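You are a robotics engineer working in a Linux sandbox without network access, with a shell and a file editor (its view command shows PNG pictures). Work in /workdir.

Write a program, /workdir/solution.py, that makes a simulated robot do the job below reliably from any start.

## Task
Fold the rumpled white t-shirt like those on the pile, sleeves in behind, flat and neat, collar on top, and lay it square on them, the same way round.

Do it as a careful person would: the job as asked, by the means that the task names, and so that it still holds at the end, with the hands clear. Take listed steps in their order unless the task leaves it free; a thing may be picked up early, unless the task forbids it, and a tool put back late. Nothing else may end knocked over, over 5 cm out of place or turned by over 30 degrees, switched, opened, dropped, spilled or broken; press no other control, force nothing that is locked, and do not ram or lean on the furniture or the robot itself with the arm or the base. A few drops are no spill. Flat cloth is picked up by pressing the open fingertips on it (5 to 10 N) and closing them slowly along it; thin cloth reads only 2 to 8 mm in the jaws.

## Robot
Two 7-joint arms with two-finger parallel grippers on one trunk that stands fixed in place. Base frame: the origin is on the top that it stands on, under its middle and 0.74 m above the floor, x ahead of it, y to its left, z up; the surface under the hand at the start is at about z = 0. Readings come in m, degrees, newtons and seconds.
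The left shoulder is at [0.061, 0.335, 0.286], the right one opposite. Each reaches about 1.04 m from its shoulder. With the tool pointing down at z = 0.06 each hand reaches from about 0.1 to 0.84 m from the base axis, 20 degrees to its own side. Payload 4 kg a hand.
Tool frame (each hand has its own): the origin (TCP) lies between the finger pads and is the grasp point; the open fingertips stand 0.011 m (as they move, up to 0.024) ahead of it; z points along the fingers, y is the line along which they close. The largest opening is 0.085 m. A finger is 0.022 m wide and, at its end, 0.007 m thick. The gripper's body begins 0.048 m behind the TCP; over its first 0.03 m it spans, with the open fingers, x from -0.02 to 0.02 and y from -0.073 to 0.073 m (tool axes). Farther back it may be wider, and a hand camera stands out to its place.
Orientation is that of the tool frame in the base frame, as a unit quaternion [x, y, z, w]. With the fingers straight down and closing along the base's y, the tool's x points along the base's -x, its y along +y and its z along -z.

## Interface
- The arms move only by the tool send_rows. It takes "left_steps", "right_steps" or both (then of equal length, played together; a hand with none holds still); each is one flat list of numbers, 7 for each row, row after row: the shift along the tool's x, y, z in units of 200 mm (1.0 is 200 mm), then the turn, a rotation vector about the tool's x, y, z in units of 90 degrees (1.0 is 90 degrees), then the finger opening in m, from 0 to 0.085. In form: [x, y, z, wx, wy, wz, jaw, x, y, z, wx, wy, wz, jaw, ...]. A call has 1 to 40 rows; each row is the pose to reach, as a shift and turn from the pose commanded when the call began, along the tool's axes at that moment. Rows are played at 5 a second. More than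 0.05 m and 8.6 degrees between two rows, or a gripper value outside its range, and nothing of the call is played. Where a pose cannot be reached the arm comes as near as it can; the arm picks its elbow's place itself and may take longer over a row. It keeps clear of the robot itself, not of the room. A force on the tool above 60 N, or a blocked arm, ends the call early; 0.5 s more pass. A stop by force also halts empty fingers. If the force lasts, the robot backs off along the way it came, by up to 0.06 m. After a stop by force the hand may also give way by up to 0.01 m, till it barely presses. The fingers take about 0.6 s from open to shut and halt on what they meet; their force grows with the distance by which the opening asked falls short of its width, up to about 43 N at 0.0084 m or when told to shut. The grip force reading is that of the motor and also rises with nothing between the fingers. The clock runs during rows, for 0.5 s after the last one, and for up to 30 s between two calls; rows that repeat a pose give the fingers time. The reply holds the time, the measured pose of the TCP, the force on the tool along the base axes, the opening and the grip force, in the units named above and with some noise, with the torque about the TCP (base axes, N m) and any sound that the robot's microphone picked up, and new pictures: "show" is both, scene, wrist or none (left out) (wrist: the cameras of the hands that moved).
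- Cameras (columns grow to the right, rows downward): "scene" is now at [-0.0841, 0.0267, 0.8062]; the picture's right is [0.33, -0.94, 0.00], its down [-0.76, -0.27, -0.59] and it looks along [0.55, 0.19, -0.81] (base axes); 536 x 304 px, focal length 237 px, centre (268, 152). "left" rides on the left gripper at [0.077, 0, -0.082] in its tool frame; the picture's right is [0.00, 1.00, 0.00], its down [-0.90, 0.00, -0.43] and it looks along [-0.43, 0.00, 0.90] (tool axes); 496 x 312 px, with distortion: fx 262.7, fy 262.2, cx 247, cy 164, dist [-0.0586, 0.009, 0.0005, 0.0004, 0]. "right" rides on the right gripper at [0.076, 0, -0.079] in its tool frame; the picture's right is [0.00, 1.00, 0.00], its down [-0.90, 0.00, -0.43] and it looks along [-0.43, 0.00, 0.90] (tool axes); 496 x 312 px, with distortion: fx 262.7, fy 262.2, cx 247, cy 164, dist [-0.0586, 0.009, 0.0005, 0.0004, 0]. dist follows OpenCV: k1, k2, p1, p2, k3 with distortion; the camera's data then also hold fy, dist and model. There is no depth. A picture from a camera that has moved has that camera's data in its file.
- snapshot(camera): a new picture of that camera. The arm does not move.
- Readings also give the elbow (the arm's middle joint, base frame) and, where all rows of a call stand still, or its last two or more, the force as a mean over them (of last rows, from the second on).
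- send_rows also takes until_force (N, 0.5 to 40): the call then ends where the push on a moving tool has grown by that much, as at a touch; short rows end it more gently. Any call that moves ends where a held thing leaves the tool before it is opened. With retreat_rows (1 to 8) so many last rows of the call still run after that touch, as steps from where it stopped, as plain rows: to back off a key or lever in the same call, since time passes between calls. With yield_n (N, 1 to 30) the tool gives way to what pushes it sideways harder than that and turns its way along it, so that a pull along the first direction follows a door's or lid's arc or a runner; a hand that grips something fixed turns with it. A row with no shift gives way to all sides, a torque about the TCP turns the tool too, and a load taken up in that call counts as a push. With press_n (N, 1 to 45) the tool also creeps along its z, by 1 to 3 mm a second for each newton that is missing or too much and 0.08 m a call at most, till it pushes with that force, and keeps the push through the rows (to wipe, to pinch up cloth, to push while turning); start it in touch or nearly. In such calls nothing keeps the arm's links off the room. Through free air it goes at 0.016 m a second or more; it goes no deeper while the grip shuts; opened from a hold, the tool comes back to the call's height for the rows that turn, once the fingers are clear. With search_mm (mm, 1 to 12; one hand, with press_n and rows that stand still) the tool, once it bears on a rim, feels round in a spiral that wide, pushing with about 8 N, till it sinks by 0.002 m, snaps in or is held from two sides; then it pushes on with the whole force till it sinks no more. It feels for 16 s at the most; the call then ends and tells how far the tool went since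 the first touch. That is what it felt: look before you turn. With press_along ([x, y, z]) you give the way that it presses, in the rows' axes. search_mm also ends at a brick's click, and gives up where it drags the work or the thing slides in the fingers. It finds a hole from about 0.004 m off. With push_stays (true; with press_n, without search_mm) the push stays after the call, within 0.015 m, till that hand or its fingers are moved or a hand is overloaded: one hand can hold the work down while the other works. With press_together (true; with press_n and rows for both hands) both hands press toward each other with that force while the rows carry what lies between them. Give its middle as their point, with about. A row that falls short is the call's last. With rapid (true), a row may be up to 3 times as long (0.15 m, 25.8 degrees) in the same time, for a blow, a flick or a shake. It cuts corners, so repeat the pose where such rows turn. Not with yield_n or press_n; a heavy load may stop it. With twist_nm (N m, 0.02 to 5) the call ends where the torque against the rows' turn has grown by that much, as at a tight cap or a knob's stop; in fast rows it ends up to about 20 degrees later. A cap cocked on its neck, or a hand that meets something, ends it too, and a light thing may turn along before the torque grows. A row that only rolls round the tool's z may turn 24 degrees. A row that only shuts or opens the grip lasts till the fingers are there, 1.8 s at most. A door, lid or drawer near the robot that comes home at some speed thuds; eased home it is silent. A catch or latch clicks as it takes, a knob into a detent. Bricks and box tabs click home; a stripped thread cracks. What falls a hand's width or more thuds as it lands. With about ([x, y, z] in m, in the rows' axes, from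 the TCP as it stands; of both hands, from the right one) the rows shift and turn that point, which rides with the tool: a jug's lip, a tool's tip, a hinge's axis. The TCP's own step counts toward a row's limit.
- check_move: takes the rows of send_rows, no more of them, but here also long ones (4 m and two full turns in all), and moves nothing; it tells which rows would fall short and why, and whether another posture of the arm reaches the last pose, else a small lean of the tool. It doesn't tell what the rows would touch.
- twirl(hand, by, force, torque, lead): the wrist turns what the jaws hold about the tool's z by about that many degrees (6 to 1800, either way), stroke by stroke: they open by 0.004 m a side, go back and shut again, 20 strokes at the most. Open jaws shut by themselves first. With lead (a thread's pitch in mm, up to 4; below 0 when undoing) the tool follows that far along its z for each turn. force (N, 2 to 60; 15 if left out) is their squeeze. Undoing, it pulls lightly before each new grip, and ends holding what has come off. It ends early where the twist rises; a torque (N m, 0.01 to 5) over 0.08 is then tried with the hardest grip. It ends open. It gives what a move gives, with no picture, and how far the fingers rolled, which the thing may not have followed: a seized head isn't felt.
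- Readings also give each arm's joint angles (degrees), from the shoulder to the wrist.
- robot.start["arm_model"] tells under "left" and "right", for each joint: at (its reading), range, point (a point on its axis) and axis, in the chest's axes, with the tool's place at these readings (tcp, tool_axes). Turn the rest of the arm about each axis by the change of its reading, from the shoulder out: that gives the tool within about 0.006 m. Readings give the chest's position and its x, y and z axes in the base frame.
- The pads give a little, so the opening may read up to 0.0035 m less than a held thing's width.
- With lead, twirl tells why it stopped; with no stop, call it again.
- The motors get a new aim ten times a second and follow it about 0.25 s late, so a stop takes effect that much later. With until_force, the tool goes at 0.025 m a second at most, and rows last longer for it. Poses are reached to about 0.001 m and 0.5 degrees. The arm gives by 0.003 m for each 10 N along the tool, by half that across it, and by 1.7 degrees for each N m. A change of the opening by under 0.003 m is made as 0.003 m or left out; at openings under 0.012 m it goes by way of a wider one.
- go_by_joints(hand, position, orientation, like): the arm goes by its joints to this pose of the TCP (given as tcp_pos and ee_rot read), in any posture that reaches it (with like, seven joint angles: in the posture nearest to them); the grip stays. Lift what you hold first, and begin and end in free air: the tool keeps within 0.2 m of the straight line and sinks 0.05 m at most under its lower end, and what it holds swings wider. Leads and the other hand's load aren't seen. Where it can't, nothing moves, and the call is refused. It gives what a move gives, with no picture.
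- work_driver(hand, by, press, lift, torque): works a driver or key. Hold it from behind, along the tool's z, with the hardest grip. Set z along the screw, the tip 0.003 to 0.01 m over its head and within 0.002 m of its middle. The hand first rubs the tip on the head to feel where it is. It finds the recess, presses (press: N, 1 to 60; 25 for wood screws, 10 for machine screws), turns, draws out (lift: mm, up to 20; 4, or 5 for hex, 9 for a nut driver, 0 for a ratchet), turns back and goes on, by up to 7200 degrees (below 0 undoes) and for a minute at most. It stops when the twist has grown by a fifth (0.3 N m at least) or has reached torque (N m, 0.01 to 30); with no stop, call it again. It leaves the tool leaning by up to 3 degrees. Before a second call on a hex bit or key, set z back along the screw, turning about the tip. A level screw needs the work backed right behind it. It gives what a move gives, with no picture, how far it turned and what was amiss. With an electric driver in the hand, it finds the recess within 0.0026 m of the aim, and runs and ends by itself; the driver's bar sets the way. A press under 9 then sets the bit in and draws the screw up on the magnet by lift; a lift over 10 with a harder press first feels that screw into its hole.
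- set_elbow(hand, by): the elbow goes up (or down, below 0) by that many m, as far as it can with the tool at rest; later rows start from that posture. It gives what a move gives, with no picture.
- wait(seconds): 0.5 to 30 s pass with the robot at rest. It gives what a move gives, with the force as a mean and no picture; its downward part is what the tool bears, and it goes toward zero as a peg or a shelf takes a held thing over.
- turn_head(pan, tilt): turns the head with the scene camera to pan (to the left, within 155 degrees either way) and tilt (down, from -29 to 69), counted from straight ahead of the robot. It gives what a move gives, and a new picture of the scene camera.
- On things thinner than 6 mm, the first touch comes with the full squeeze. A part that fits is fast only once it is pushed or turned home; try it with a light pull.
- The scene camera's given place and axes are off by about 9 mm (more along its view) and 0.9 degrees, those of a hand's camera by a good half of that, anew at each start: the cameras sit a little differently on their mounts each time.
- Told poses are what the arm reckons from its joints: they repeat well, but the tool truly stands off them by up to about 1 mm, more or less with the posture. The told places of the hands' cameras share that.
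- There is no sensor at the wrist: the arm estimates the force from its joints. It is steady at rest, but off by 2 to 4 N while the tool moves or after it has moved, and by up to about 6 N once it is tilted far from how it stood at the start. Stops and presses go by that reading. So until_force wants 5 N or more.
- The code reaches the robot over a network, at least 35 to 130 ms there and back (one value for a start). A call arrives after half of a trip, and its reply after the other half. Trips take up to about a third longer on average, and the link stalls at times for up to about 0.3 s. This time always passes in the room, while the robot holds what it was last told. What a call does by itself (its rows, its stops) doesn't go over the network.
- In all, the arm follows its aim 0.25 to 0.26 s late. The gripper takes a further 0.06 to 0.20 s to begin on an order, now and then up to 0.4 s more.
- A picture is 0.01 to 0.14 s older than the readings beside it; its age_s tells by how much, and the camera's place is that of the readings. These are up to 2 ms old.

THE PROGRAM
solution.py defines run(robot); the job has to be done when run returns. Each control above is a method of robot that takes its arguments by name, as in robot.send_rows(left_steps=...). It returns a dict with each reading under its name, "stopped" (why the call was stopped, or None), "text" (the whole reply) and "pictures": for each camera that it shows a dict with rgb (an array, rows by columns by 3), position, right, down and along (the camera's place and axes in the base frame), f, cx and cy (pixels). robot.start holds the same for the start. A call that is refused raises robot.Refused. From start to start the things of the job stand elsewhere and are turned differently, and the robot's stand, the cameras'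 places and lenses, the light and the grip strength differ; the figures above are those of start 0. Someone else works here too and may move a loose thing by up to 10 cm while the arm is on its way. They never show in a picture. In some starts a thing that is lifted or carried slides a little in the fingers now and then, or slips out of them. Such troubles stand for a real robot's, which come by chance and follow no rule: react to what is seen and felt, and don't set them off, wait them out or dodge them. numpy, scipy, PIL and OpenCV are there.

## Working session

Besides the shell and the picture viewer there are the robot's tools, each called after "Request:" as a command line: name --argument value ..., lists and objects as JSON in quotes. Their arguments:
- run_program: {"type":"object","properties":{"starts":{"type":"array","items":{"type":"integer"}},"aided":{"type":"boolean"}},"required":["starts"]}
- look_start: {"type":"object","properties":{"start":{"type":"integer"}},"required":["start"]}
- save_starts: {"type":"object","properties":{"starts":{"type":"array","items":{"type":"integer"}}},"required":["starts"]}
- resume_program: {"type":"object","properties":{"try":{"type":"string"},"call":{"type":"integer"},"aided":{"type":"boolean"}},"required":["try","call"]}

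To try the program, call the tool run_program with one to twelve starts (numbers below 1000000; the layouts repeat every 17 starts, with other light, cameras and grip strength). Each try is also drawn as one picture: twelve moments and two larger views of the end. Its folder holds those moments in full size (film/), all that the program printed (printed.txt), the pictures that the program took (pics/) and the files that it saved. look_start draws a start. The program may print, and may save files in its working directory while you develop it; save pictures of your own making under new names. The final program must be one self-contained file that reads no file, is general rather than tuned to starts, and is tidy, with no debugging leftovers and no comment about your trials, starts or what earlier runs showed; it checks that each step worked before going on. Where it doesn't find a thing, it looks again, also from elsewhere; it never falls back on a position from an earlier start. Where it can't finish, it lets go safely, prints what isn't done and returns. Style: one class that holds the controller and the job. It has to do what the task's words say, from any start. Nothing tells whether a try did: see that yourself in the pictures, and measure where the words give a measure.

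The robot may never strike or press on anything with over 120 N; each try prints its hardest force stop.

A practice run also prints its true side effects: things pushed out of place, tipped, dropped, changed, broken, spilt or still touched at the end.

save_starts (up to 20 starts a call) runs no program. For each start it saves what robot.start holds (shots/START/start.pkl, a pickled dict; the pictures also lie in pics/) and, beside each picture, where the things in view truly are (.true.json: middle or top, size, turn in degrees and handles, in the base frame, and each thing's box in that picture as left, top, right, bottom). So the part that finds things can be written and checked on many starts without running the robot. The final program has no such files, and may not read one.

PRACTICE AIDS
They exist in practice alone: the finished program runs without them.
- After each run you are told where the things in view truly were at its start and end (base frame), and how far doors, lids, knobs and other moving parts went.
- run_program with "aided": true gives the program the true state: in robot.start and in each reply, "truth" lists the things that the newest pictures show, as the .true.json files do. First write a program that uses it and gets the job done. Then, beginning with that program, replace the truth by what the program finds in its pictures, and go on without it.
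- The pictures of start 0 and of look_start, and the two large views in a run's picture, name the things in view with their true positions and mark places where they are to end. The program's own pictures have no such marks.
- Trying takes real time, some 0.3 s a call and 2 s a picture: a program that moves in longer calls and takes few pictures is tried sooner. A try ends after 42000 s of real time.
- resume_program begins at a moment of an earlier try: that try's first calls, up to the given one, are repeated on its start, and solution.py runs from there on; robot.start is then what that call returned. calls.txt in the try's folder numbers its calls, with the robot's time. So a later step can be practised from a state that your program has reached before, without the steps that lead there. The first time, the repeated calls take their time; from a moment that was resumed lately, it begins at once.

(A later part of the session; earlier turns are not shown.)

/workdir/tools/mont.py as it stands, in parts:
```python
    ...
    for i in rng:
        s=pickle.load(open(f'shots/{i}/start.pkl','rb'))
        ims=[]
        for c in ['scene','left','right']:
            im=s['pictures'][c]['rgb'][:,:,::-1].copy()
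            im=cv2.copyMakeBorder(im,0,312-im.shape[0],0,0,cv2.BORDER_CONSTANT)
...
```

```bash
cd /workdir; which gcc g++ cc clang rustc go; python3 -V; python3 -c "
import pkgutil; print([m.name for m in pkgutil.iter_modules() if 'site-packages' in str(m.module_finder) or 'dist-packages' in str(m.module_finder)])"; lscpu | head -20
cat > tools/top.py <<'E'
import pickle,cv2,numpy as np,sys
def project(p,P):
    d=P-p['position']; z=d@p['along']; x=d@p['right']/z; y=d@p['down']/z
    ok=z>0.02
    if 'dist' in p:
        k1,k2,p1,p2,k3=p['dist']; r2=x*x+y*y; ok&=r2<2.0
        f=1+k1*r2+k2*r2*r2+k3*r2**3
        x,y=x*f+2*p1*x*y+p2*(r2+2*x*x), y*f+p1*(r2+2*y*y)+2*p2*x*y
    return np.where(ok,p['cx']+p['f']*x,-1),np.where(ok,p['cy']+p.get('fy',p['f'])*y,-1)
if __name__=='__main__':
    tiles=[]
    for i in range(17):
        s=pickle.load(open(f'shots/{i}/start.pkl','rb'))
        res=0.005
        xs=1.1-np.arange(320)*res; ys=1.0-np.arange(380)*res
        X,Y=np.meshgrid(xs,ys,indexing='ij'); P=np.stack([X,Y,0*X],-1)
        out=np.zeros(X.shape+(3,),np.uint8)
        for c in ['scene','left','right']:
            p=s['pictures'][c]; u,v=project(p,P)
            im=cv2.remap(p['rgb'][:,:,::-1].copy(),u.astype('f4'),v.astype('f4'),cv2.INTER_LINEAR)
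            H,W=p['rgb'].shape[:2]
            ok=(u>1)&(u<W-2)&(v>1)&(v<(H-2 if c=='scene' else 200))
            out[ok]=im[ok]
        for (x,y) in [(0,0),(0.06,0.33),(0.06,-0.33)]:
            cv2.circle(out,(int((1-y)/res),int((1.1-x)/res)),10,(0,0,255),1)
        cv2.putText(out,str(i),(5,20),0,0.7,(0,255,255),2)
        tiles.append(out)
    while len(tiles)%5: tiles.append(tiles[0]*0)
    cv2.imwrite('view/top.png',np.vstack([np.hstack(tiles[i:i+5]) for i in range(0,len(tiles),5)]))
E
python3 tools/top.py
```

```text
Python 3.13.15
['OpenGL', 'PIL', 'absl', 'etils', 'fsspec', 'glfw', 'importlib_resources', 'mujoco', 'numpy', 'scipy', 'typing_extensions', 'zipp']which: no gcc in (/usr/local/sbin:/usr/local/bin:/usr/sbin:/usr/bin:/sbin:/bin)
which: no g++ in (/usr/local/sbin:/usr/local/bin:/usr/sbin:/usr/bin:/sbin:/bin)
which: no cc in (/usr/local/sbin:/usr/local/bin:/usr/sbin:/usr/bin:/sbin:/bin)
which: no clang in (/usr/local/sbin:/usr/local/bin:/usr/sbin:/usr/bin:/sbin:/bin)
which: no rustc in (/usr/local/sbin:/usr/local/bin:/usr/sbin:/usr/bin:/sbin:/bin)
which: no go in (/usr/local/sbin:/usr/local/bin:/usr/sbin:/usr/bin:/sbin:/bin)
bash: lscpu: command not found
```

View /workdir/view/top.png

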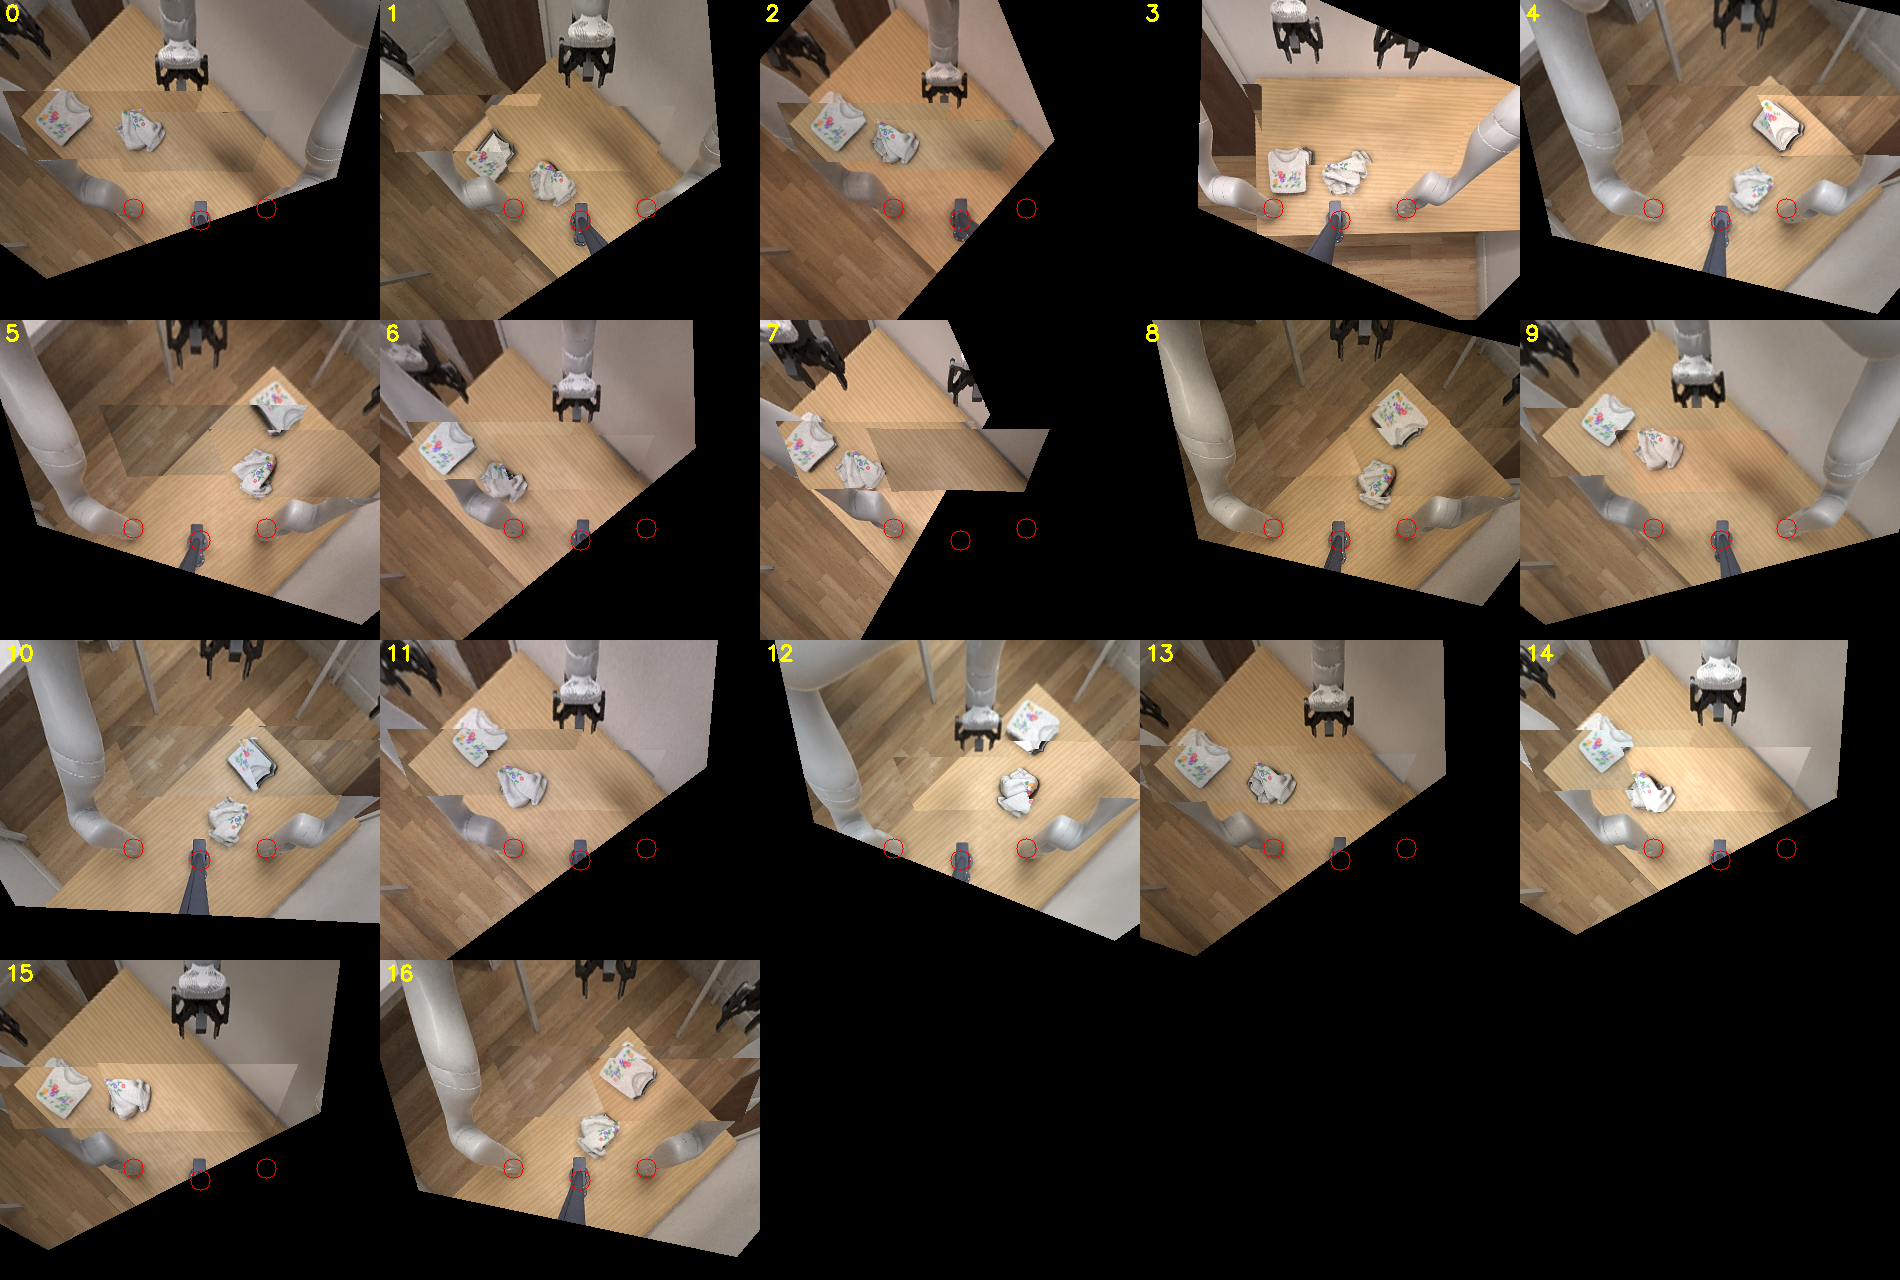

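```bash
cd /workdir; python3 -c "import mujoco; print(mujoco.__version__)"; cat > lib.py <<'E'
import numpy as np, cv2, time, pickle, os
from scipy.spatial.transform import Rotation as Rot, Slerp
def unit(v):
    v=np.asarray(v,float); return v/np.linalg.norm(v)
def frame(z,y):
    z=unit(z); y=np.asarray(y,float); y=unit(y-z*(y@z)); return np.column_stack([np.cross(y,z),y,z])
def down(yaw=0,lean=0):
    """camera looks toward azimuth yaw; lean tips the fingers toward it"""
    return Rot.from_euler('z',yaw,degrees=True).as_matrix()@Rot.from_euler('y',-lean,degrees=True).as_matrix()@np.diag([-1.,1,-1])
class Ctl:
    def __init__(s,robot):
        s.r=robot; s.now=robot.start; s.n=0
        s.jaw={h:(0.085 if s.now[h+'_grip_width']>0.07 else 0.0 if s.now[h+'_grip_width']<0.015 else s.now[h+'_grip_width']) for h in('left','right')}
    def pose(s,h):
        return np.array(s.now[h+'_tcp_pos']),Rot.from_quat(s.now[h+'_ee_rot']).as_matrix()
    def call(s,name,**k):
        t=time.time(); s.now=getattr(s.r,name)(**k); s.n+=1; s.dt=time.time()-t
        return s.now
    def log(s,tag=''):
        n=s.now
        print(f"[{s.n}] {tag} t={n['time_s']:.1f} real={s.dt:.1f} stop={n['stopped']}")
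        for h in('left','right'):
            print('    ',h,n[h+'_tcp_pos'],'F',n[h+'_contact_force'],'w',n[h+'_grip_width'],'g',n[h+'_grip_force'],'q',n[h+'_joint angles'])
        s.truth()
    def truth(s):
        for t in s.now.get('truth',[]) or []:
            if 'white' in t['name']: print('     TRUE',{k:v for k,v in t.items() if k not in('name','box')})
    def move(s,step=0.045,turn=8.0,show=None,hold=0,opts={},**ways):
        hands=list(ways)
        ways={h:(w if isinstance(w,list) else [w]) for h,w in ways.items()}
        cur={h:s.pose(h)+(s.jaw[h],) for h in hands}
        rows={h:[] for h in hands}
        for i in range(len(ways[hands[0]])):
            nxt={}; n=1
            for h in hands:
                w=tuple(ways[h][i])+(None,)*3
                nxt[h]=tuple(cur[h][k] if w[k] is None else (np.asarray(w[k],float) if k<2 else w[k]) for k in range(3))
                a=np.degrees(Rot.from_matrix(cur[h][1].T@nxt[h][1]).magnitude())
                n=max(n,int(np.ceil(np.linalg.norm(nxt[h][0]-cur[h][0])/step)),int(np.ceil(a/turn)))
            if len(ways[hands[0]][i])>3: n=max(n,ways[hands[0]][i][3])
            for h in hands:
                rv=Rot.from_matrix(cur[h][1].T@nxt[h][1]).as_rotvec()
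                for k in range(1,n+1):
                    f=k/n
                    rows[h].append((cur[h][0]+f*(nxt[h][0]-cur[h][0]),cur[h][1]@Rot.from_rotvec(f*rv).as_matrix(),cur[h][2]+f*(nxt[h][2]-cur[h][2])))
            cur=nxt
        for h in hands: rows[h]+= [rows[h][-1]]*hold
        N=len(rows[hands[0]]); i=0
        while i<N:
            j=min(N,i+40); k={}
            for h in hands:
                p,R=s.pose(h); flat=[]; 
                for m in range(i,j):
                    q,Q,w=rows[h][m]
                    rv=Rot.from_matrix(R.T@Q).as_rotvec()
                    if np.linalg.norm(rv)>2.9 and m>i+1: j=m; break
            for h in hands:
                p,R=s.pose(h); flat=[]
                for q,Q,w in rows[h][i:j]:
                    flat+=list(R.T@(q-p)/0.2)+list(Rot.from_matrix(R.T@Q).as_rotvec()/(np.pi/2))+[float(np.clip(w,0,0.085))]
                k[h+'_steps']=[round(float(x),5) for x in flat]; s.jaw[h]=rows[h][j-1][2]
            if show and j==N: k['show']=show
            s.call('send_rows',**k,**opts)
            if s.now['stopped']: break
            i=j
        return s.now
    def snap(s,cam,name=None):
        r=s.r.snapshot(camera=cam); s.n+=1
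        p=r['pictures'][cam]
        if 'truth' in r:
            for t in r['truth']:
                if 'white' in t['name']: print('     TRUE',{k:v for k,v in t.items() if k not in('name','box')})
        return p
    def pinch(s,h,xy,R,z0=0.10,open_=0.05,force=7,zmin=-0.005):
        s.move(**{h:([xy[0],xy[1],z0],R,open_)})
        s.move(**{h:([xy[0],xy[1],zmin],R,open_)},step=0.02,opts=dict(until_force=6)); s.log('touch')
        s.move(**{h:[(None,None,open_,2),(None,None,0.0,8)]},hold=3,opts=dict(press_n=force)); s.log('pinch')
E
cat > solution.py <<'E'
import sys,os
print(os.getcwd(),os.listdir('.'),__file__ if '__file__' in globals() else None)
sys.path.insert(0,'/workdir')
from lib import *
def run(robot):
    c=Ctl(robot)
    c.move(left=([0.35,0.25,0.35],down(0,-20)),right=([0.22,-0.06,0.25],down(0,-25)),show='both'); c.log('look')
    c.move(right=([0.28,-0.06,0.14],down(0,-25)),show='wrist'); c.log('look')
    c.move(right=([0.24,-0.06,0.14],down(0,0)))
    c.pinch('right',[0.24,-0.056],down(0))
    c.move(right=([0.40,-0.15,0.55],down(0)),show='both'); c.log('lift')
    print(c.now['text'])
E
```

```text
3.10.0
```

Request:
run_program --starts '[3]' --aided true

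```text
start 3: the program ran to its end; ended at 24 s after 7 calls; force stops 0; side effects: kid tee is still touched; picture: runs/003_start3/film.png
truly, at the start (base frame, m): white printed t-shirt middle [0.239, -0.056, 0.024], its own corners (two of the hem, then the upper outer ends) [[0.227, -0.027, 0.001], [0.218, -0.051, 0.001], [0.269, -0.101, 0.001], [0.156, -0.052, 0.007]], the middle of its top edge [0.299, -0.046, 0.01], 23% lying open; folded t-shirt middle [0.247, 0.229, 0.031], turned -89.0 degrees; folded t-shirt middle [0.257, 0.233, 0.01], turned -92.0 degrees
truly, at the end (base frame, m): white printed t-shirt middle [0.41, -0.146, 0.407], its own corners (two of the hem, then the upper outer ends) [[0.365, -0.154, 0.301], [0.455, -0.15, 0.305], [0.428, -0.201, 0.354], [0.393, -0.097, 0.239]], the middle of its top edge [0.474, -0.157, 0.409], 14% lying open; folded t-shirt middle [0.247, 0.229, 0.031], turned -89.0 degrees; folded t-shirt middle [0.257, 0.233, 0.01], turned -92.0 degrees
 {'centre': [0.237, -0.057, 0.016], 'corners': [[0.127, 0.017, 0.012], [0.232, -0.164, 0.007], [0.342, -0.111, 0.001], [0.224, 0.062, 0.015]], 'top_z': 0.062, 'own_corners': [[0.226, -0.029, 0.001], [0.217, -0.051, 0.001], [0.269, -0.102, 0.001], [0.152, -0.055, 0.007]], 'lies_open': 0.24, 'neck': [0.301, -0.045, 0.009]}
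[6] pinch t=20.1 real=399.0 stop=None
     left [0.3501, 0.2499, 0.3497] F [0.7, -0.8, -0.5] w 0.0852 g 0.0 q [-14.4, 16.0, -34.2, 86.3, 2.0, 99.3, 159.8]
     right [0.2406, -0.0553, 0.0388] F [0.9, 0.2, 7.1] w 0.0089 g 11.4 q [33.4, 36.4, -31.7, 127.5, 43.8, 27.0, 79.9]
     TRUE {'centre': [0.236, -0.056, 0.016], 'corners': [[0.126, 0.018, 0.011], [0.134, -0.103, 0.005], [0.339, -0.115, 0.004], [0.263, 0.033, 0.017]], 'top_z': 0.062, 'own_corners': [[0.228, -0.03, 0.001], [0.217, -0.051, 0.001], [0.269, -0.102, 0.001], [0.151, -0.055, 0.007]], 'lies_open': 0.22, 'neck': [0.302, -0.043, 0.009]}
[7] lift t=24.0 real=107.0 stop=None
     left [0.3501, 0.2498, 0.3496] F [0.7, -0.8, -0.5] w 0.0852 g 0.0 q [-14.4, 16.0, -34.2, 86.3, 2.0, 99.3, 159.8]
     right [0.3951, -0.1471, 0.5243] F [-2.0, 1.6, -2.3] w 0.0084 g 10.2 q [4.6, 17.6, -41.7, 48.7, 12.9, 117.5, 140.8]
     TRUE {'centre': [0.41, -0.146, 0.407], 'corners': [[0.333, -0.105, 0.303], [0.334, -0.202, 0.338], [0.473, -0.218, 0.419], [0.469, -0.104, 0.36]], 'top_z': 0.522, 'own_corners': [[0.364, -0.154, 0.301], [0.455, -0.151, 0.305], [0.428, -0.201, 0.354], [0.393, -0.097, 0.239]], 'lies_open': 0.14, 'neck': [0.474, -0.158, 0.409]}
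time_s: 24.0
left_tcp_pos: [0.3501, 0.2498, 0.3496]
left_ee_rot: [0.0, 0.985, -0.002, -0.174]
left_contact_force: [0.7, -0.8, -0.5]
left_torque: [0.11, 0.03, -0.2]
left_grip_width: 0.0852
left_grip_force: 0.0
left_joint angles: [-14.4, 16.0, -34.2, 86.3, 2.0, 99.3, 159.8]
left_elbow: [0.1671, 0.3638, 0.6911]
right_tcp_pos: [0.3951, -0.1471, 0.5243]
right_ee_rot: [0.003, 1.0, 0.0, -0.002]
right_contact_force: [-2.0, 1.6, -2.3]
right_torque: [-0.29, -0.26, -0.25]
right_grip_width: 0.0084
right_grip_force: 10.2
right_joint angles: [4.6, 17.6, -41.7, 48.7, 12.9, 117.5, 140.8]
right_elbow: [0.1831, -0.3271, 0.6881]
right hand out of reach, approached as far as the arm can: row 13 (row 13: joint 6 at its end (1 is at the shoulder); short by 0.025 m and 0.0 degrees)
right joints allow a turn about the tool's z of: [330.0, -30.0]
chest position: [0.0001, -0.0, 0.2859]
chest axes: [[1.0, 0.0, 0.0], [0.0, 1.0, 0.0], [0.0, 0.0, 1.0]]
head pan, tilt: [-23.2, 68.4]
```

```bash
cd /workdir; ls -R runs/003_start3; cat runs/003_start3/calls.txt | cut -c1-200; cut -c1-200 runs/003_start3/printed.txt | grep -v '^  ' | head -20
```

```text
runs/003_start3:
calls.txt
film
film.png
pics
printed.txt
solution.py

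runs/003_start3/film:
00_0s.png
01_0s.png
02_2s.png
03_2s.png
04_11s.png
05_11s.png
06_20s.png
07_20s.png
08_24s.png
09_24s.png
10_24s.png
11_24s.png

runs/003_start3/pics:
000_left.json
000_left.png
000_right.json
000_right.png
000_scene.json
000_scene.png
001_left.json
001_left.png
001_right.json
001_right.png
001_scene.json
001_scene.png
002_right.json
002_right.png
009_right.json
009_right.png
009_scene.json
009_scene.png
1 2.5 s send_rows
2 4.5 s send_rows
3 6.0 s send_rows
4 7.2 s send_rows
5 10.8 s send_rows
6 20.1 s send_rows
7 24.0 s send_rows
/workdir/runs/003_start3 ['.link', 'solution.py', 'printed.txt', 'pics'] solution.py
[1] look t=2.5 real=8.3 stop=None
[2] look t=4.5 real=5.9 stop=None
[5] touch t=10.8 real=53.5 stop=stopped in row 5 (right hand): the force on the tool changed by as much as was asked; the commanded pose now lies on the row's line, as far along as the tool got
[6] pinch t=20.1 real=399.0 stop=None
[7] lift t=24.0 real=107.0 stop=None
time_s: 24.0
left_tcp_pos: [0.3501, 0.2498, 0.3496]
left_ee_rot: [0.0, 0.985, -0.002, -0.174]
left_contact_force: [0.7, -0.8, -0.5]
left_torque: [0.11, 0.03, -0.2]
left_grip_width: 0.0852
left_grip_force: 0.0
left_joint angles: [-14.4, 16.0, -34.2, 86.3, 2.0, 99.3, 159.8]
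left_elbow: [0.1671, 0.3638, 0.6911]
right_tcp_pos: [0.3951, -0.1471, 0.5243]
right_ee_rot: [0.003, 1.0, 0.0, -0.002]
right_contact_force: [-2.0, 1.6, -2.3]
right_torque: [-0.29, -0.26, -0.25]
right_grip_width: 0.0084
```

View /workdir/runs/003_start3/film.png

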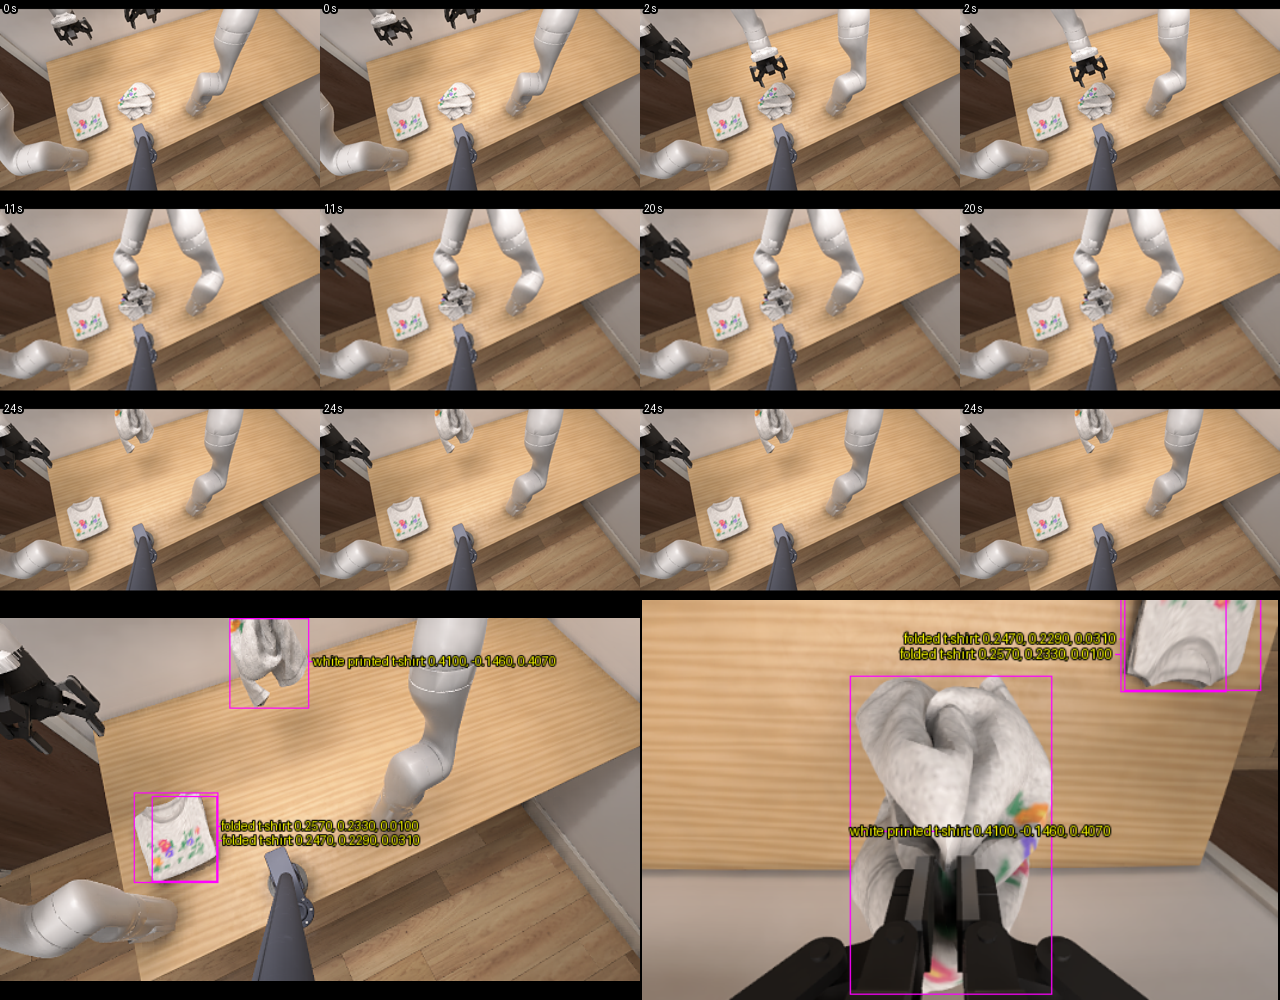

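View /workdir/view/a.png

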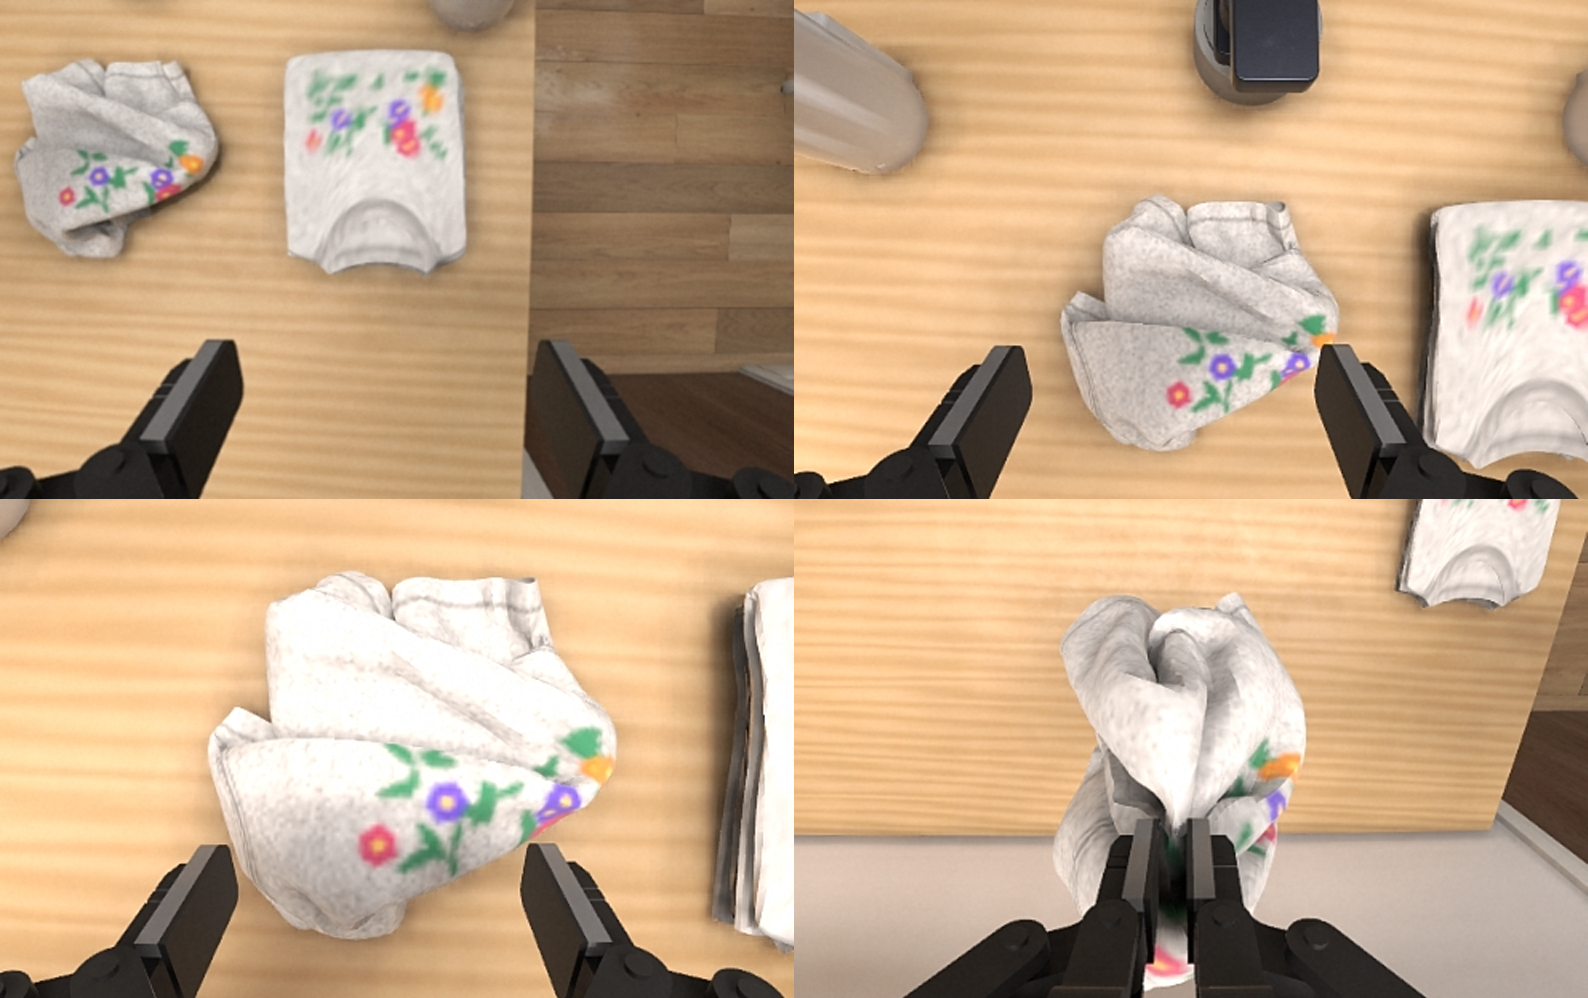

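```bash
cd /workdir; cat > solution.py <<'E'
import sys,os
sys.path.insert(0,'/workdir')
from lib import *
def run(robot):
    print('T0',round(time.time()%100000,1))
    c=Ctl(robot); P=[]
    for pan in (0,-70,-145,70,145):
        c.call('turn_head',pan=pan,tilt=58); P.append(c.now['pictures']['scene']); print(pan,c.now['time_s'],round(c.dt,1))
    pickle.dump((robot.start,P),open('survey.pkl','wb'))
    print('T1',round(time.time()%100000,1))
E
```

```text
(no output)
```

Request:
run_program --starts '[0,1,2,3,4,5,7,8,9,10,12,16]'

```text
start 0: the program ran to its end; ended at 11 s after 5 calls; force stops 0; side effects: none; picture: runs/004_start0/film.png
truly, at the start (base frame, m): white printed t-shirt middle [0.438, 0.297, 0.024], its own corners (two of the hem, then the upper outer ends) [[0.456, 0.322, 0.001], [0.431, 0.317, 0.001], [0.415, 0.248, 0.001], [0.399, 0.37, 0.007]], the middle of its top edge [0.477, 0.251, 0.01], 23% lying open; folded t-shirt middle [0.504, 0.668, 0.031], turned -133.0 degrees; folded t-shirt middle [0.514, 0.664, 0.01], turned -136.0 degrees
truly, at the end (base frame, m): white printed t-shirt middle [0.438, 0.297, 0.024], its own corners (two of the hem, then the upper outer ends) [[0.456, 0.322, 0.001], [0.431, 0.317, 0.001], [0.415, 0.248, 0.001], [0.399, 0.37, 0.007]], the middle of its top edge [0.477, 0.251, 0.01], 23% lying open; folded t-shirt middle [0.504, 0.668, 0.031], turned -133.0 degrees; folded t-shirt middle [0.514, 0.664, 0.01], turned -136.0 degrees
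T0 79950.2
0 1.3 3.7
-70 3.2 4.2
-145 5.2 5.1
70 8.8 6.7
145 10.7 4.6
T1 79974.3

start 1: the program ran to its end; ended at 11 s after 5 calls; force stops 0; side effects: none; picture: runs/004_start1/film.png
truly, at the start (base frame, m): white printed t-shirt middle [0.186, 0.13, 0.024], its own corners (two of the hem, then the upper outer ends) [[0.21, 0.149, 0.001], [0.185, 0.151, 0.001], [0.151, 0.089, 0.001], [0.167, 0.21, 0.007]], the middle of its top edge [0.211, 0.075, 0.01], 23% lying open; folded t-shirt middle [0.323, 0.424, 0.031], turned -129.0 degrees; folded t-shirt middle [0.337, 0.421, 0.01], turned -132.0 degrees
truly, at the end (base frame, m): white printed t-shirt middle [0.186, 0.13, 0.024], its own corners (two of the hem, then the upper outer ends) [[0.21, 0.149, 0.001], [0.185, 0.151, 0.001], [0.151, 0.089, 0.001], [0.167, 0.21, 0.007]], the middle of its top edge [0.211, 0.075, 0.01], 23% lying open; folded t-shirt middle [0.323, 0.424, 0.031], turned -129.0 degrees; folded t-shirt middle [0.337, 0.421, 0.01], turned -132.0 degrees
T0 79929.8
0 1.5 4.3
-70 3.4 5.6
-145 5.4 6.0
70 9.1 9.6
145 11.0 4.7
T1 79960.1

start 2: the program ran to its end; ended at 11 s after 5 calls; force stops 0; side effects: none; picture: runs/004_start2/film.png
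truly, at the start (base frame, m): white printed t-shirt middle [0.378, 0.324, 0.024], its own corners (two of the hem, then the upper outer ends) [[0.394, 0.35, 0.001], [0.37, 0.343, 0.001], [0.361, 0.272, 0.001], [0.331, 0.391, 0.007]], the middle of its top edge [0.422, 0.282, 0.01], 23% lying open; folded t-shirt middle [0.475, 0.603, 0.031], turned -132.0 degrees; folded t-shirt middle [0.486, 0.599, 0.01], turned -135.0 degrees
truly, at the end (base frame, m): white printed t-shirt middle [0.378, 0.324, 0.024], its own corners (two of the hem, then the upper outer ends) [[0.394, 0.35, 0.001], [0.37, 0.343, 0.001], [0.361, 0.272, 0.001], [0.331, 0.391, 0.007]], the middle of its top edge [0.422, 0.282, 0.01], 23% lying open; folded t-shirt middle [0.475, 0.603, 0.031], turned -132.0 degrees; folded t-shirt middle [0.486, 0.599, 0.01], turned -135.0 degrees
T0 79952.9
0 1.6 4.0
-70 3.5 5.2
-145 5.5 4.2
70 9.1 7.4
145 11.1 4.5
T1 79978.2

start 3: the program ran to its end; ended at 11 s after 5 calls; force stops 0; side effects: none; picture: runs/004_start3/film.png
truly, at the start (base frame, m): white printed t-shirt middle [0.239, -0.056, 0.024], its own corners (two of the hem, then the upper outer ends) [[0.227, -0.027, 0.001], [0.218, -0.051, 0.001], [0.269, -0.101, 0.001], [0.156, -0.052, 0.007]], the middle of its top edge [0.299, -0.046, 0.01], 23% lying open; folded t-shirt middle [0.247, 0.229, 0.031], turned -89.0 degrees; folded t-shirt middle [0.257, 0.233, 0.01], turned -92.0 degrees
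truly, at the end (base frame, m): white printed t-shirt middle [0.239, -0.056, 0.024], its own corners (two of the hem, then the upper outer ends) [[0.227, -0.027, 0.001], [0.218, -0.051, 0.001], [0.269, -0.101, 0.001], [0.156, -0.052, 0.007]], the middle of its top edge [0.299, -0.046, 0.01], 23% lying open; folded t-shirt middle [0.247, 0.229, 0.031], turned -89.0 degrees; folded t-shirt middle [0.257, 0.233, 0.01], turned -92.0 degrees
T0 79948.9
0 1.3 3.9
-70 3.2 4.2
-145 5.2 5.2
70 8.7 8.5
145 10.7 4.3
T1 79975.0

start 4: the program ran to its end; ended at 11 s after 5 calls; force stops 0; side effects: none; picture: runs/004_start4/film.png
truly, at the start (base frame, m): white printed t-shirt middle [0.169, -0.139, 0.024], its own corners (two of the hem, then the upper outer ends) [[0.191, -0.161, 0.001], [0.19, -0.136, 0.001], [0.123, -0.11, 0.001], [0.246, -0.11, 0.007]], the middle of its top edge [0.118, -0.171, 0.01], 23% lying open; folded t-shirt middle [0.466, -0.284, 0.031], turned 139.0 degrees; folded t-shirt middle [0.462, -0.297, 0.01], turned 137.0 degrees
truly, at the end (base frame, m): folded t-shirt middle [0.466, -0.284, 0.031], turned 139.0 degrees; folded t-shirt middle [0.462, -0.297, 0.01], turned 137.0 degrees
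T0 79929.8
0 1.2 3.7
-70 3.2 4.9
-145 5.2 5.1
70 8.8 9.5
145 10.8 5.4
T1 79958.3

start 5: the program ran to its end; ended at 11 s after 5 calls; force stops 0; side effects: none; picture: runs/004_start5/film.png
truly, at the start (base frame, m): white printed t-shirt middle [0.338, -0.287, 0.024], its own corners (two of the hem, then the upper outer ends) [[0.366, -0.3, 0.001], [0.356, -0.277, 0.001], [0.285, -0.274, 0.001], [0.401, -0.235, 0.007]], the middle of its top edge [0.3, -0.334, 0.01], 23% lying open
truly, at the end (base frame, m): white printed t-shirt middle [0.338, -0.287, 0.024], its own corners (two of the hem, then the upper outer ends) [[0.366, -0.3, 0.001], [0.356, -0.277, 0.001], [0.285, -0.274, 0.001], [0.401, -0.235, 0.007]], the middle of its top edge [0.3, -0.334, 0.01], 23% lying open
T0 79929.8
0 1.3 4.4
-70 3.1 5.3
-145 5.1 4.5
70 8.6 7.6
145 10.6 4.2
T1 79955.8

start 7: the program ran to its end; ended at 11 s after 5 calls; force stops 0; side effects: none; picture: runs/004_start7/film.png
truly, at the start (base frame, m): white printed t-shirt middle [0.337, 0.493, 0.024], its own corners (two of the hem, then the upper outer ends) [[0.355, 0.517, 0.001], [0.33, 0.513, 0.001], [0.313, 0.444, 0.001], [0.299, 0.566, 0.007]], the middle of its top edge [0.375, 0.446, 0.01], 23% lying open; folded t-shirt middle [0.466, 0.739, 0.031], turned -134.0 degrees
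truly, at the end (base frame, m): white printed t-shirt middle [0.337, 0.493, 0.024], its own corners (two of the hem, then the upper outer ends) [[0.355, 0.517, 0.001], [0.33, 0.513, 0.001], [0.313, 0.444, 0.001], [0.299, 0.566, 0.007]], the middle of its top edge [0.375, 0.446, 0.01], 23% lying open; folded t-shirt middle [0.466, 0.739, 0.031], turned -134.0 degrees
T0 79952.8
0 1.8 4.2
-70 3.6 4.2
-145 5.5 3.9
70 9.1 7.1
145 11.0 4.1
T1 79976.3

start 8: the program ran to its end; ended at 11 s after 5 calls; force stops 0; side effects: none; picture: runs/004_start8/film.png
truly, at the start (base frame, m): white printed t-shirt middle [0.269, -0.186, 0.024], its own corners (two of the hem, then the upper outer ends) [[0.297, -0.199, 0.001], [0.287, -0.176, 0.001], [0.216, -0.174, 0.001], [0.332, -0.133, 0.007]], the middle of its top edge [0.232, -0.234, 0.01], 23% lying open; folded t-shirt middle [0.58, -0.279, 0.031], turned 131.0 degrees; folded t-shirt middle [0.572, -0.285, 0.01], turned 128.0 degrees
truly, at the end (base frame, m): white printed t-shirt middle [0.269, -0.186, 0.024], its own corners (two of the hem, then the upper outer ends) [[0.297, -0.199, 0.001], [0.287, -0.176, 0.001], [0.216, -0.174, 0.001], [0.332, -0.133, 0.007]], the middle of its top edge [0.232, -0.234, 0.01], 23% lying open; folded t-shirt middle [0.58, -0.279, 0.031], turned 131.0 degrees; folded t-shirt middle [0.572, -0.285, 0.01], turned 128.0 degrees
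T0 79929.8
0 1.2 5.8
-70 3.1 4.2
-145 5.2 6.3
70 8.7 8.3
145 10.7 4.3
T1 79958.7

start 9: the program ran to its end; ended at 11 s after 5 calls; force stops 0; side effects: none; picture: runs/004_start9/film.png
truly, at the start (base frame, m): white printed t-shirt middle [0.447, 0.306, 0.024], its own corners (two of the hem, then the upper outer ends) [[0.46, 0.334, 0.001], [0.436, 0.324, 0.001], [0.433, 0.253, 0.001], [0.394, 0.37, 0.007]], the middle of its top edge [0.493, 0.268, 0.01], 24% lying open; folded t-shirt middle [0.589, 0.556, 0.031], turned -129.0 degrees; folded t-shirt middle [0.604, 0.553, 0.01], turned -131.0 degrees
truly, at the end (base frame, m): white printed t-shirt middle [0.447, 0.306, 0.024], its own corners (two of the hem, then the upper outer ends) [[0.46, 0.334, 0.001], [0.436, 0.324, 0.001], [0.433, 0.253, 0.001], [0.394, 0.37, 0.007]], the middle of its top edge [0.493, 0.268, 0.01], 24% lying open; folded t-shirt middle [0.589, 0.556, 0.031], turned -129.0 degrees; folded t-shirt middle [0.604, 0.553, 0.01], turned -131.0 degrees
T0 79949.2
0 1.2 3.4
-70 3.1 5.0
-145 5.1 4.4
70 8.7 6.7
145 10.6 4.3
T1 79973.0

start 10: the program ran to its end; ended at 11 s after 5 calls; force stops 0; side effects: none; picture: runs/004_start10/film.png
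truly, at the start (base frame, m): white printed t-shirt middle [0.176, -0.136, 0.024], its own corners (two of the hem, then the upper outer ends) [[0.203, -0.151, 0.001], [0.195, -0.127, 0.001], [0.125, -0.118, 0.001], [0.244, -0.089, 0.007]], the middle of its top edge [0.134, -0.179, 0.01], 23% lying open; folded t-shirt middle [0.482, -0.257, 0.031], turned 132.0 degrees; folded t-shirt middle [0.475, -0.264, 0.01], turned 129.0 degrees
truly, at the end (base frame, m): folded t-shirt middle [0.482, -0.257, 0.031], turned 132.0 degrees; folded t-shirt middle [0.475, -0.264, 0.01], turned 129.0 degrees
T0 79929.8
0 1.2 3.5
-70 3.1 4.7
-145 5.1 4.4
70 8.8 8.2
145 10.8 4.3
T1 79955.0

start 12: the program ran to its end; ended at 11 s after 5 calls; force stops 0; side effects: none; picture: runs/004_start12/film.png
truly, at the start (base frame, m): white printed t-shirt middle [0.334, -0.286, 0.024], its own corners (two of the hem, then the upper outer ends) [[0.357, -0.306, 0.001], [0.354, -0.281, 0.001], [0.286, -0.26, 0.001], [0.409, -0.252, 0.007]], the middle of its top edge [0.285, -0.322, 0.01], 23% lying open; folded t-shirt middle [0.647, -0.345, 0.031], turned 144.0 degrees
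truly, at the end (base frame, m): white printed t-shirt middle [0.334, -0.286, 0.024], its own corners (two of the hem, then the upper outer ends) [[0.357, -0.306, 0.001], [0.354, -0.281, 0.001], [0.286, -0.26, 0.001], [0.409, -0.252, 0.007]], the middle of its top edge [0.285, -0.322, 0.01], 23% lying open; folded t-shirt middle [0.647, -0.345, 0.031], turned 144.0 degrees
T0 79949.0
0 1.3 3.6
-70 3.2 4.1
-145 5.1 4.5
70 8.7 7.9
145 10.6 3.8
T1 79972.9

start 16: the program ran to its end; ended at 11 s after 5 calls; force stops 0; side effects: none; picture: runs/004_start16/film.png
truly, at the start (base frame, m): white printed t-shirt middle [0.207, -0.087, 0.024], its own corners (two of the hem, then the upper outer ends) [[0.23, -0.108, 0.001], [0.228, -0.083, 0.001], [0.161, -0.059, 0.001], [0.284, -0.056, 0.007]], the middle of its top edge [0.157, -0.121, 0.01], 23% lying open; folded t-shirt middle [0.523, -0.25, 0.031], turned 144.0 degrees; folded t-shirt middle [0.523, -0.266, 0.01], turned 141.0 degrees
truly, at the end (base frame, m): white printed t-shirt middle [0.207, -0.087, 0.024], its own corners (two of the hem, then the upper outer ends) [[0.23, -0.108, 0.001], [0.228, -0.083, 0.001], [0.161, -0.059, 0.001], [0.284, -0.056, 0.007]], the middle of its top edge [0.157, -0.121, 0.01], 23% lying open; folded t-shirt middle [0.523, -0.25, 0.031], turned 144.0 degrees; folded t-shirt middle [0.523, -0.266, 0.01], turned 141.0 degrees
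T0 79929.8
0 1.2 3.3
-70 3.1 5.0
-145 5.1 5.4
70 8.7 11.6
145 10.6 5.1
T1 79960.3
```

```bash
cd /workdir; for d in runs/*; do [ -f $d/survey.pkl ] && echo $d $(grep ^T $d/printed.txt); done
```

```text
runs/004_start0 T0 79950.2 T1 79974.3
runs/004_start1 T0 79929.8 T1 79960.1
runs/004_start10 T0 79929.8 T1 79955.0
runs/004_start12 T0 79949.0 T1 79972.9
runs/004_start16 T0 79929.8 T1 79960.3
runs/004_start2 T0 79952.9 T1 79978.2
runs/004_start3 T0 79948.9 T1 79975.0
runs/004_start4 T0 79929.8 T1 79958.3
runs/004_start5 T0 79929.8 T1 79955.8
runs/004_start7 T0 79952.8 T1 79976.3
runs/004_start8 T0 79929.8 T1 79958.7
runs/004_start9 T0 79949.2 T1 79973.0
```

```bash
cd /workdir; cat > tools/top2.py <<'E'
import pickle,cv2,numpy as np,sys
sys.path.insert(0,'tools')
from top import project
tiles=[]
for i in [0,1,3,4,5,7,10,16]:
    s,PP=pickle.load(open(f'runs/004_start{i}/survey.pkl','rb'))
    res=0.005
    xs=1.1-np.arange(440)*res; ys=1.0-np.arange(400)*res
    X,Y=np.meshgrid(xs,ys,indexing='ij'); P=np.stack([X,Y,0*X],-1)
    out=np.zeros(X.shape+(3,),np.uint8); best=np.zeros(X.shape)+9
    for p in PP:
        u,v=project(p,P)
        im=cv2.remap(p['rgb'][:,:,::-1].copy(),u.astype('f4'),v.astype('f4'),cv2.INTER_LINEAR)
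        H,W=p['rgb'].shape[:2]
        sc=abs(u-W/2)/W
        ok=(u>1)&(u<W-2)&(v>1)&(v<H-2)&(sc<best); best[ok]=sc[ok]
        out[ok]=im[ok]
    for (x,y) in [(0,0),(0.06,0.33),(0.06,-0.33)]:
        cv2.circle(out,(int((1-y)/res),int((1.1-x)/res)),10,(0,0,255),1)
    for x in np.arange(-1,1.01,0.2):
        for y in np.arange(-1,1.01,0.2): cv2.circle(out,(int((1-y)/res),int((1.1-x)/res)),1,(255,0,0),-1)
    cv2.putText(out,str(i),(5,20),0,0.7,(0,255,255),2)
    tiles.append(out)
cv2.imwrite('view/top.png',np.vstack([np.hstack(tiles[i:i+4]) for i in range(0,len(tiles),4)]))
E
python3 tools/top2.py
```

```text
(no output)
```

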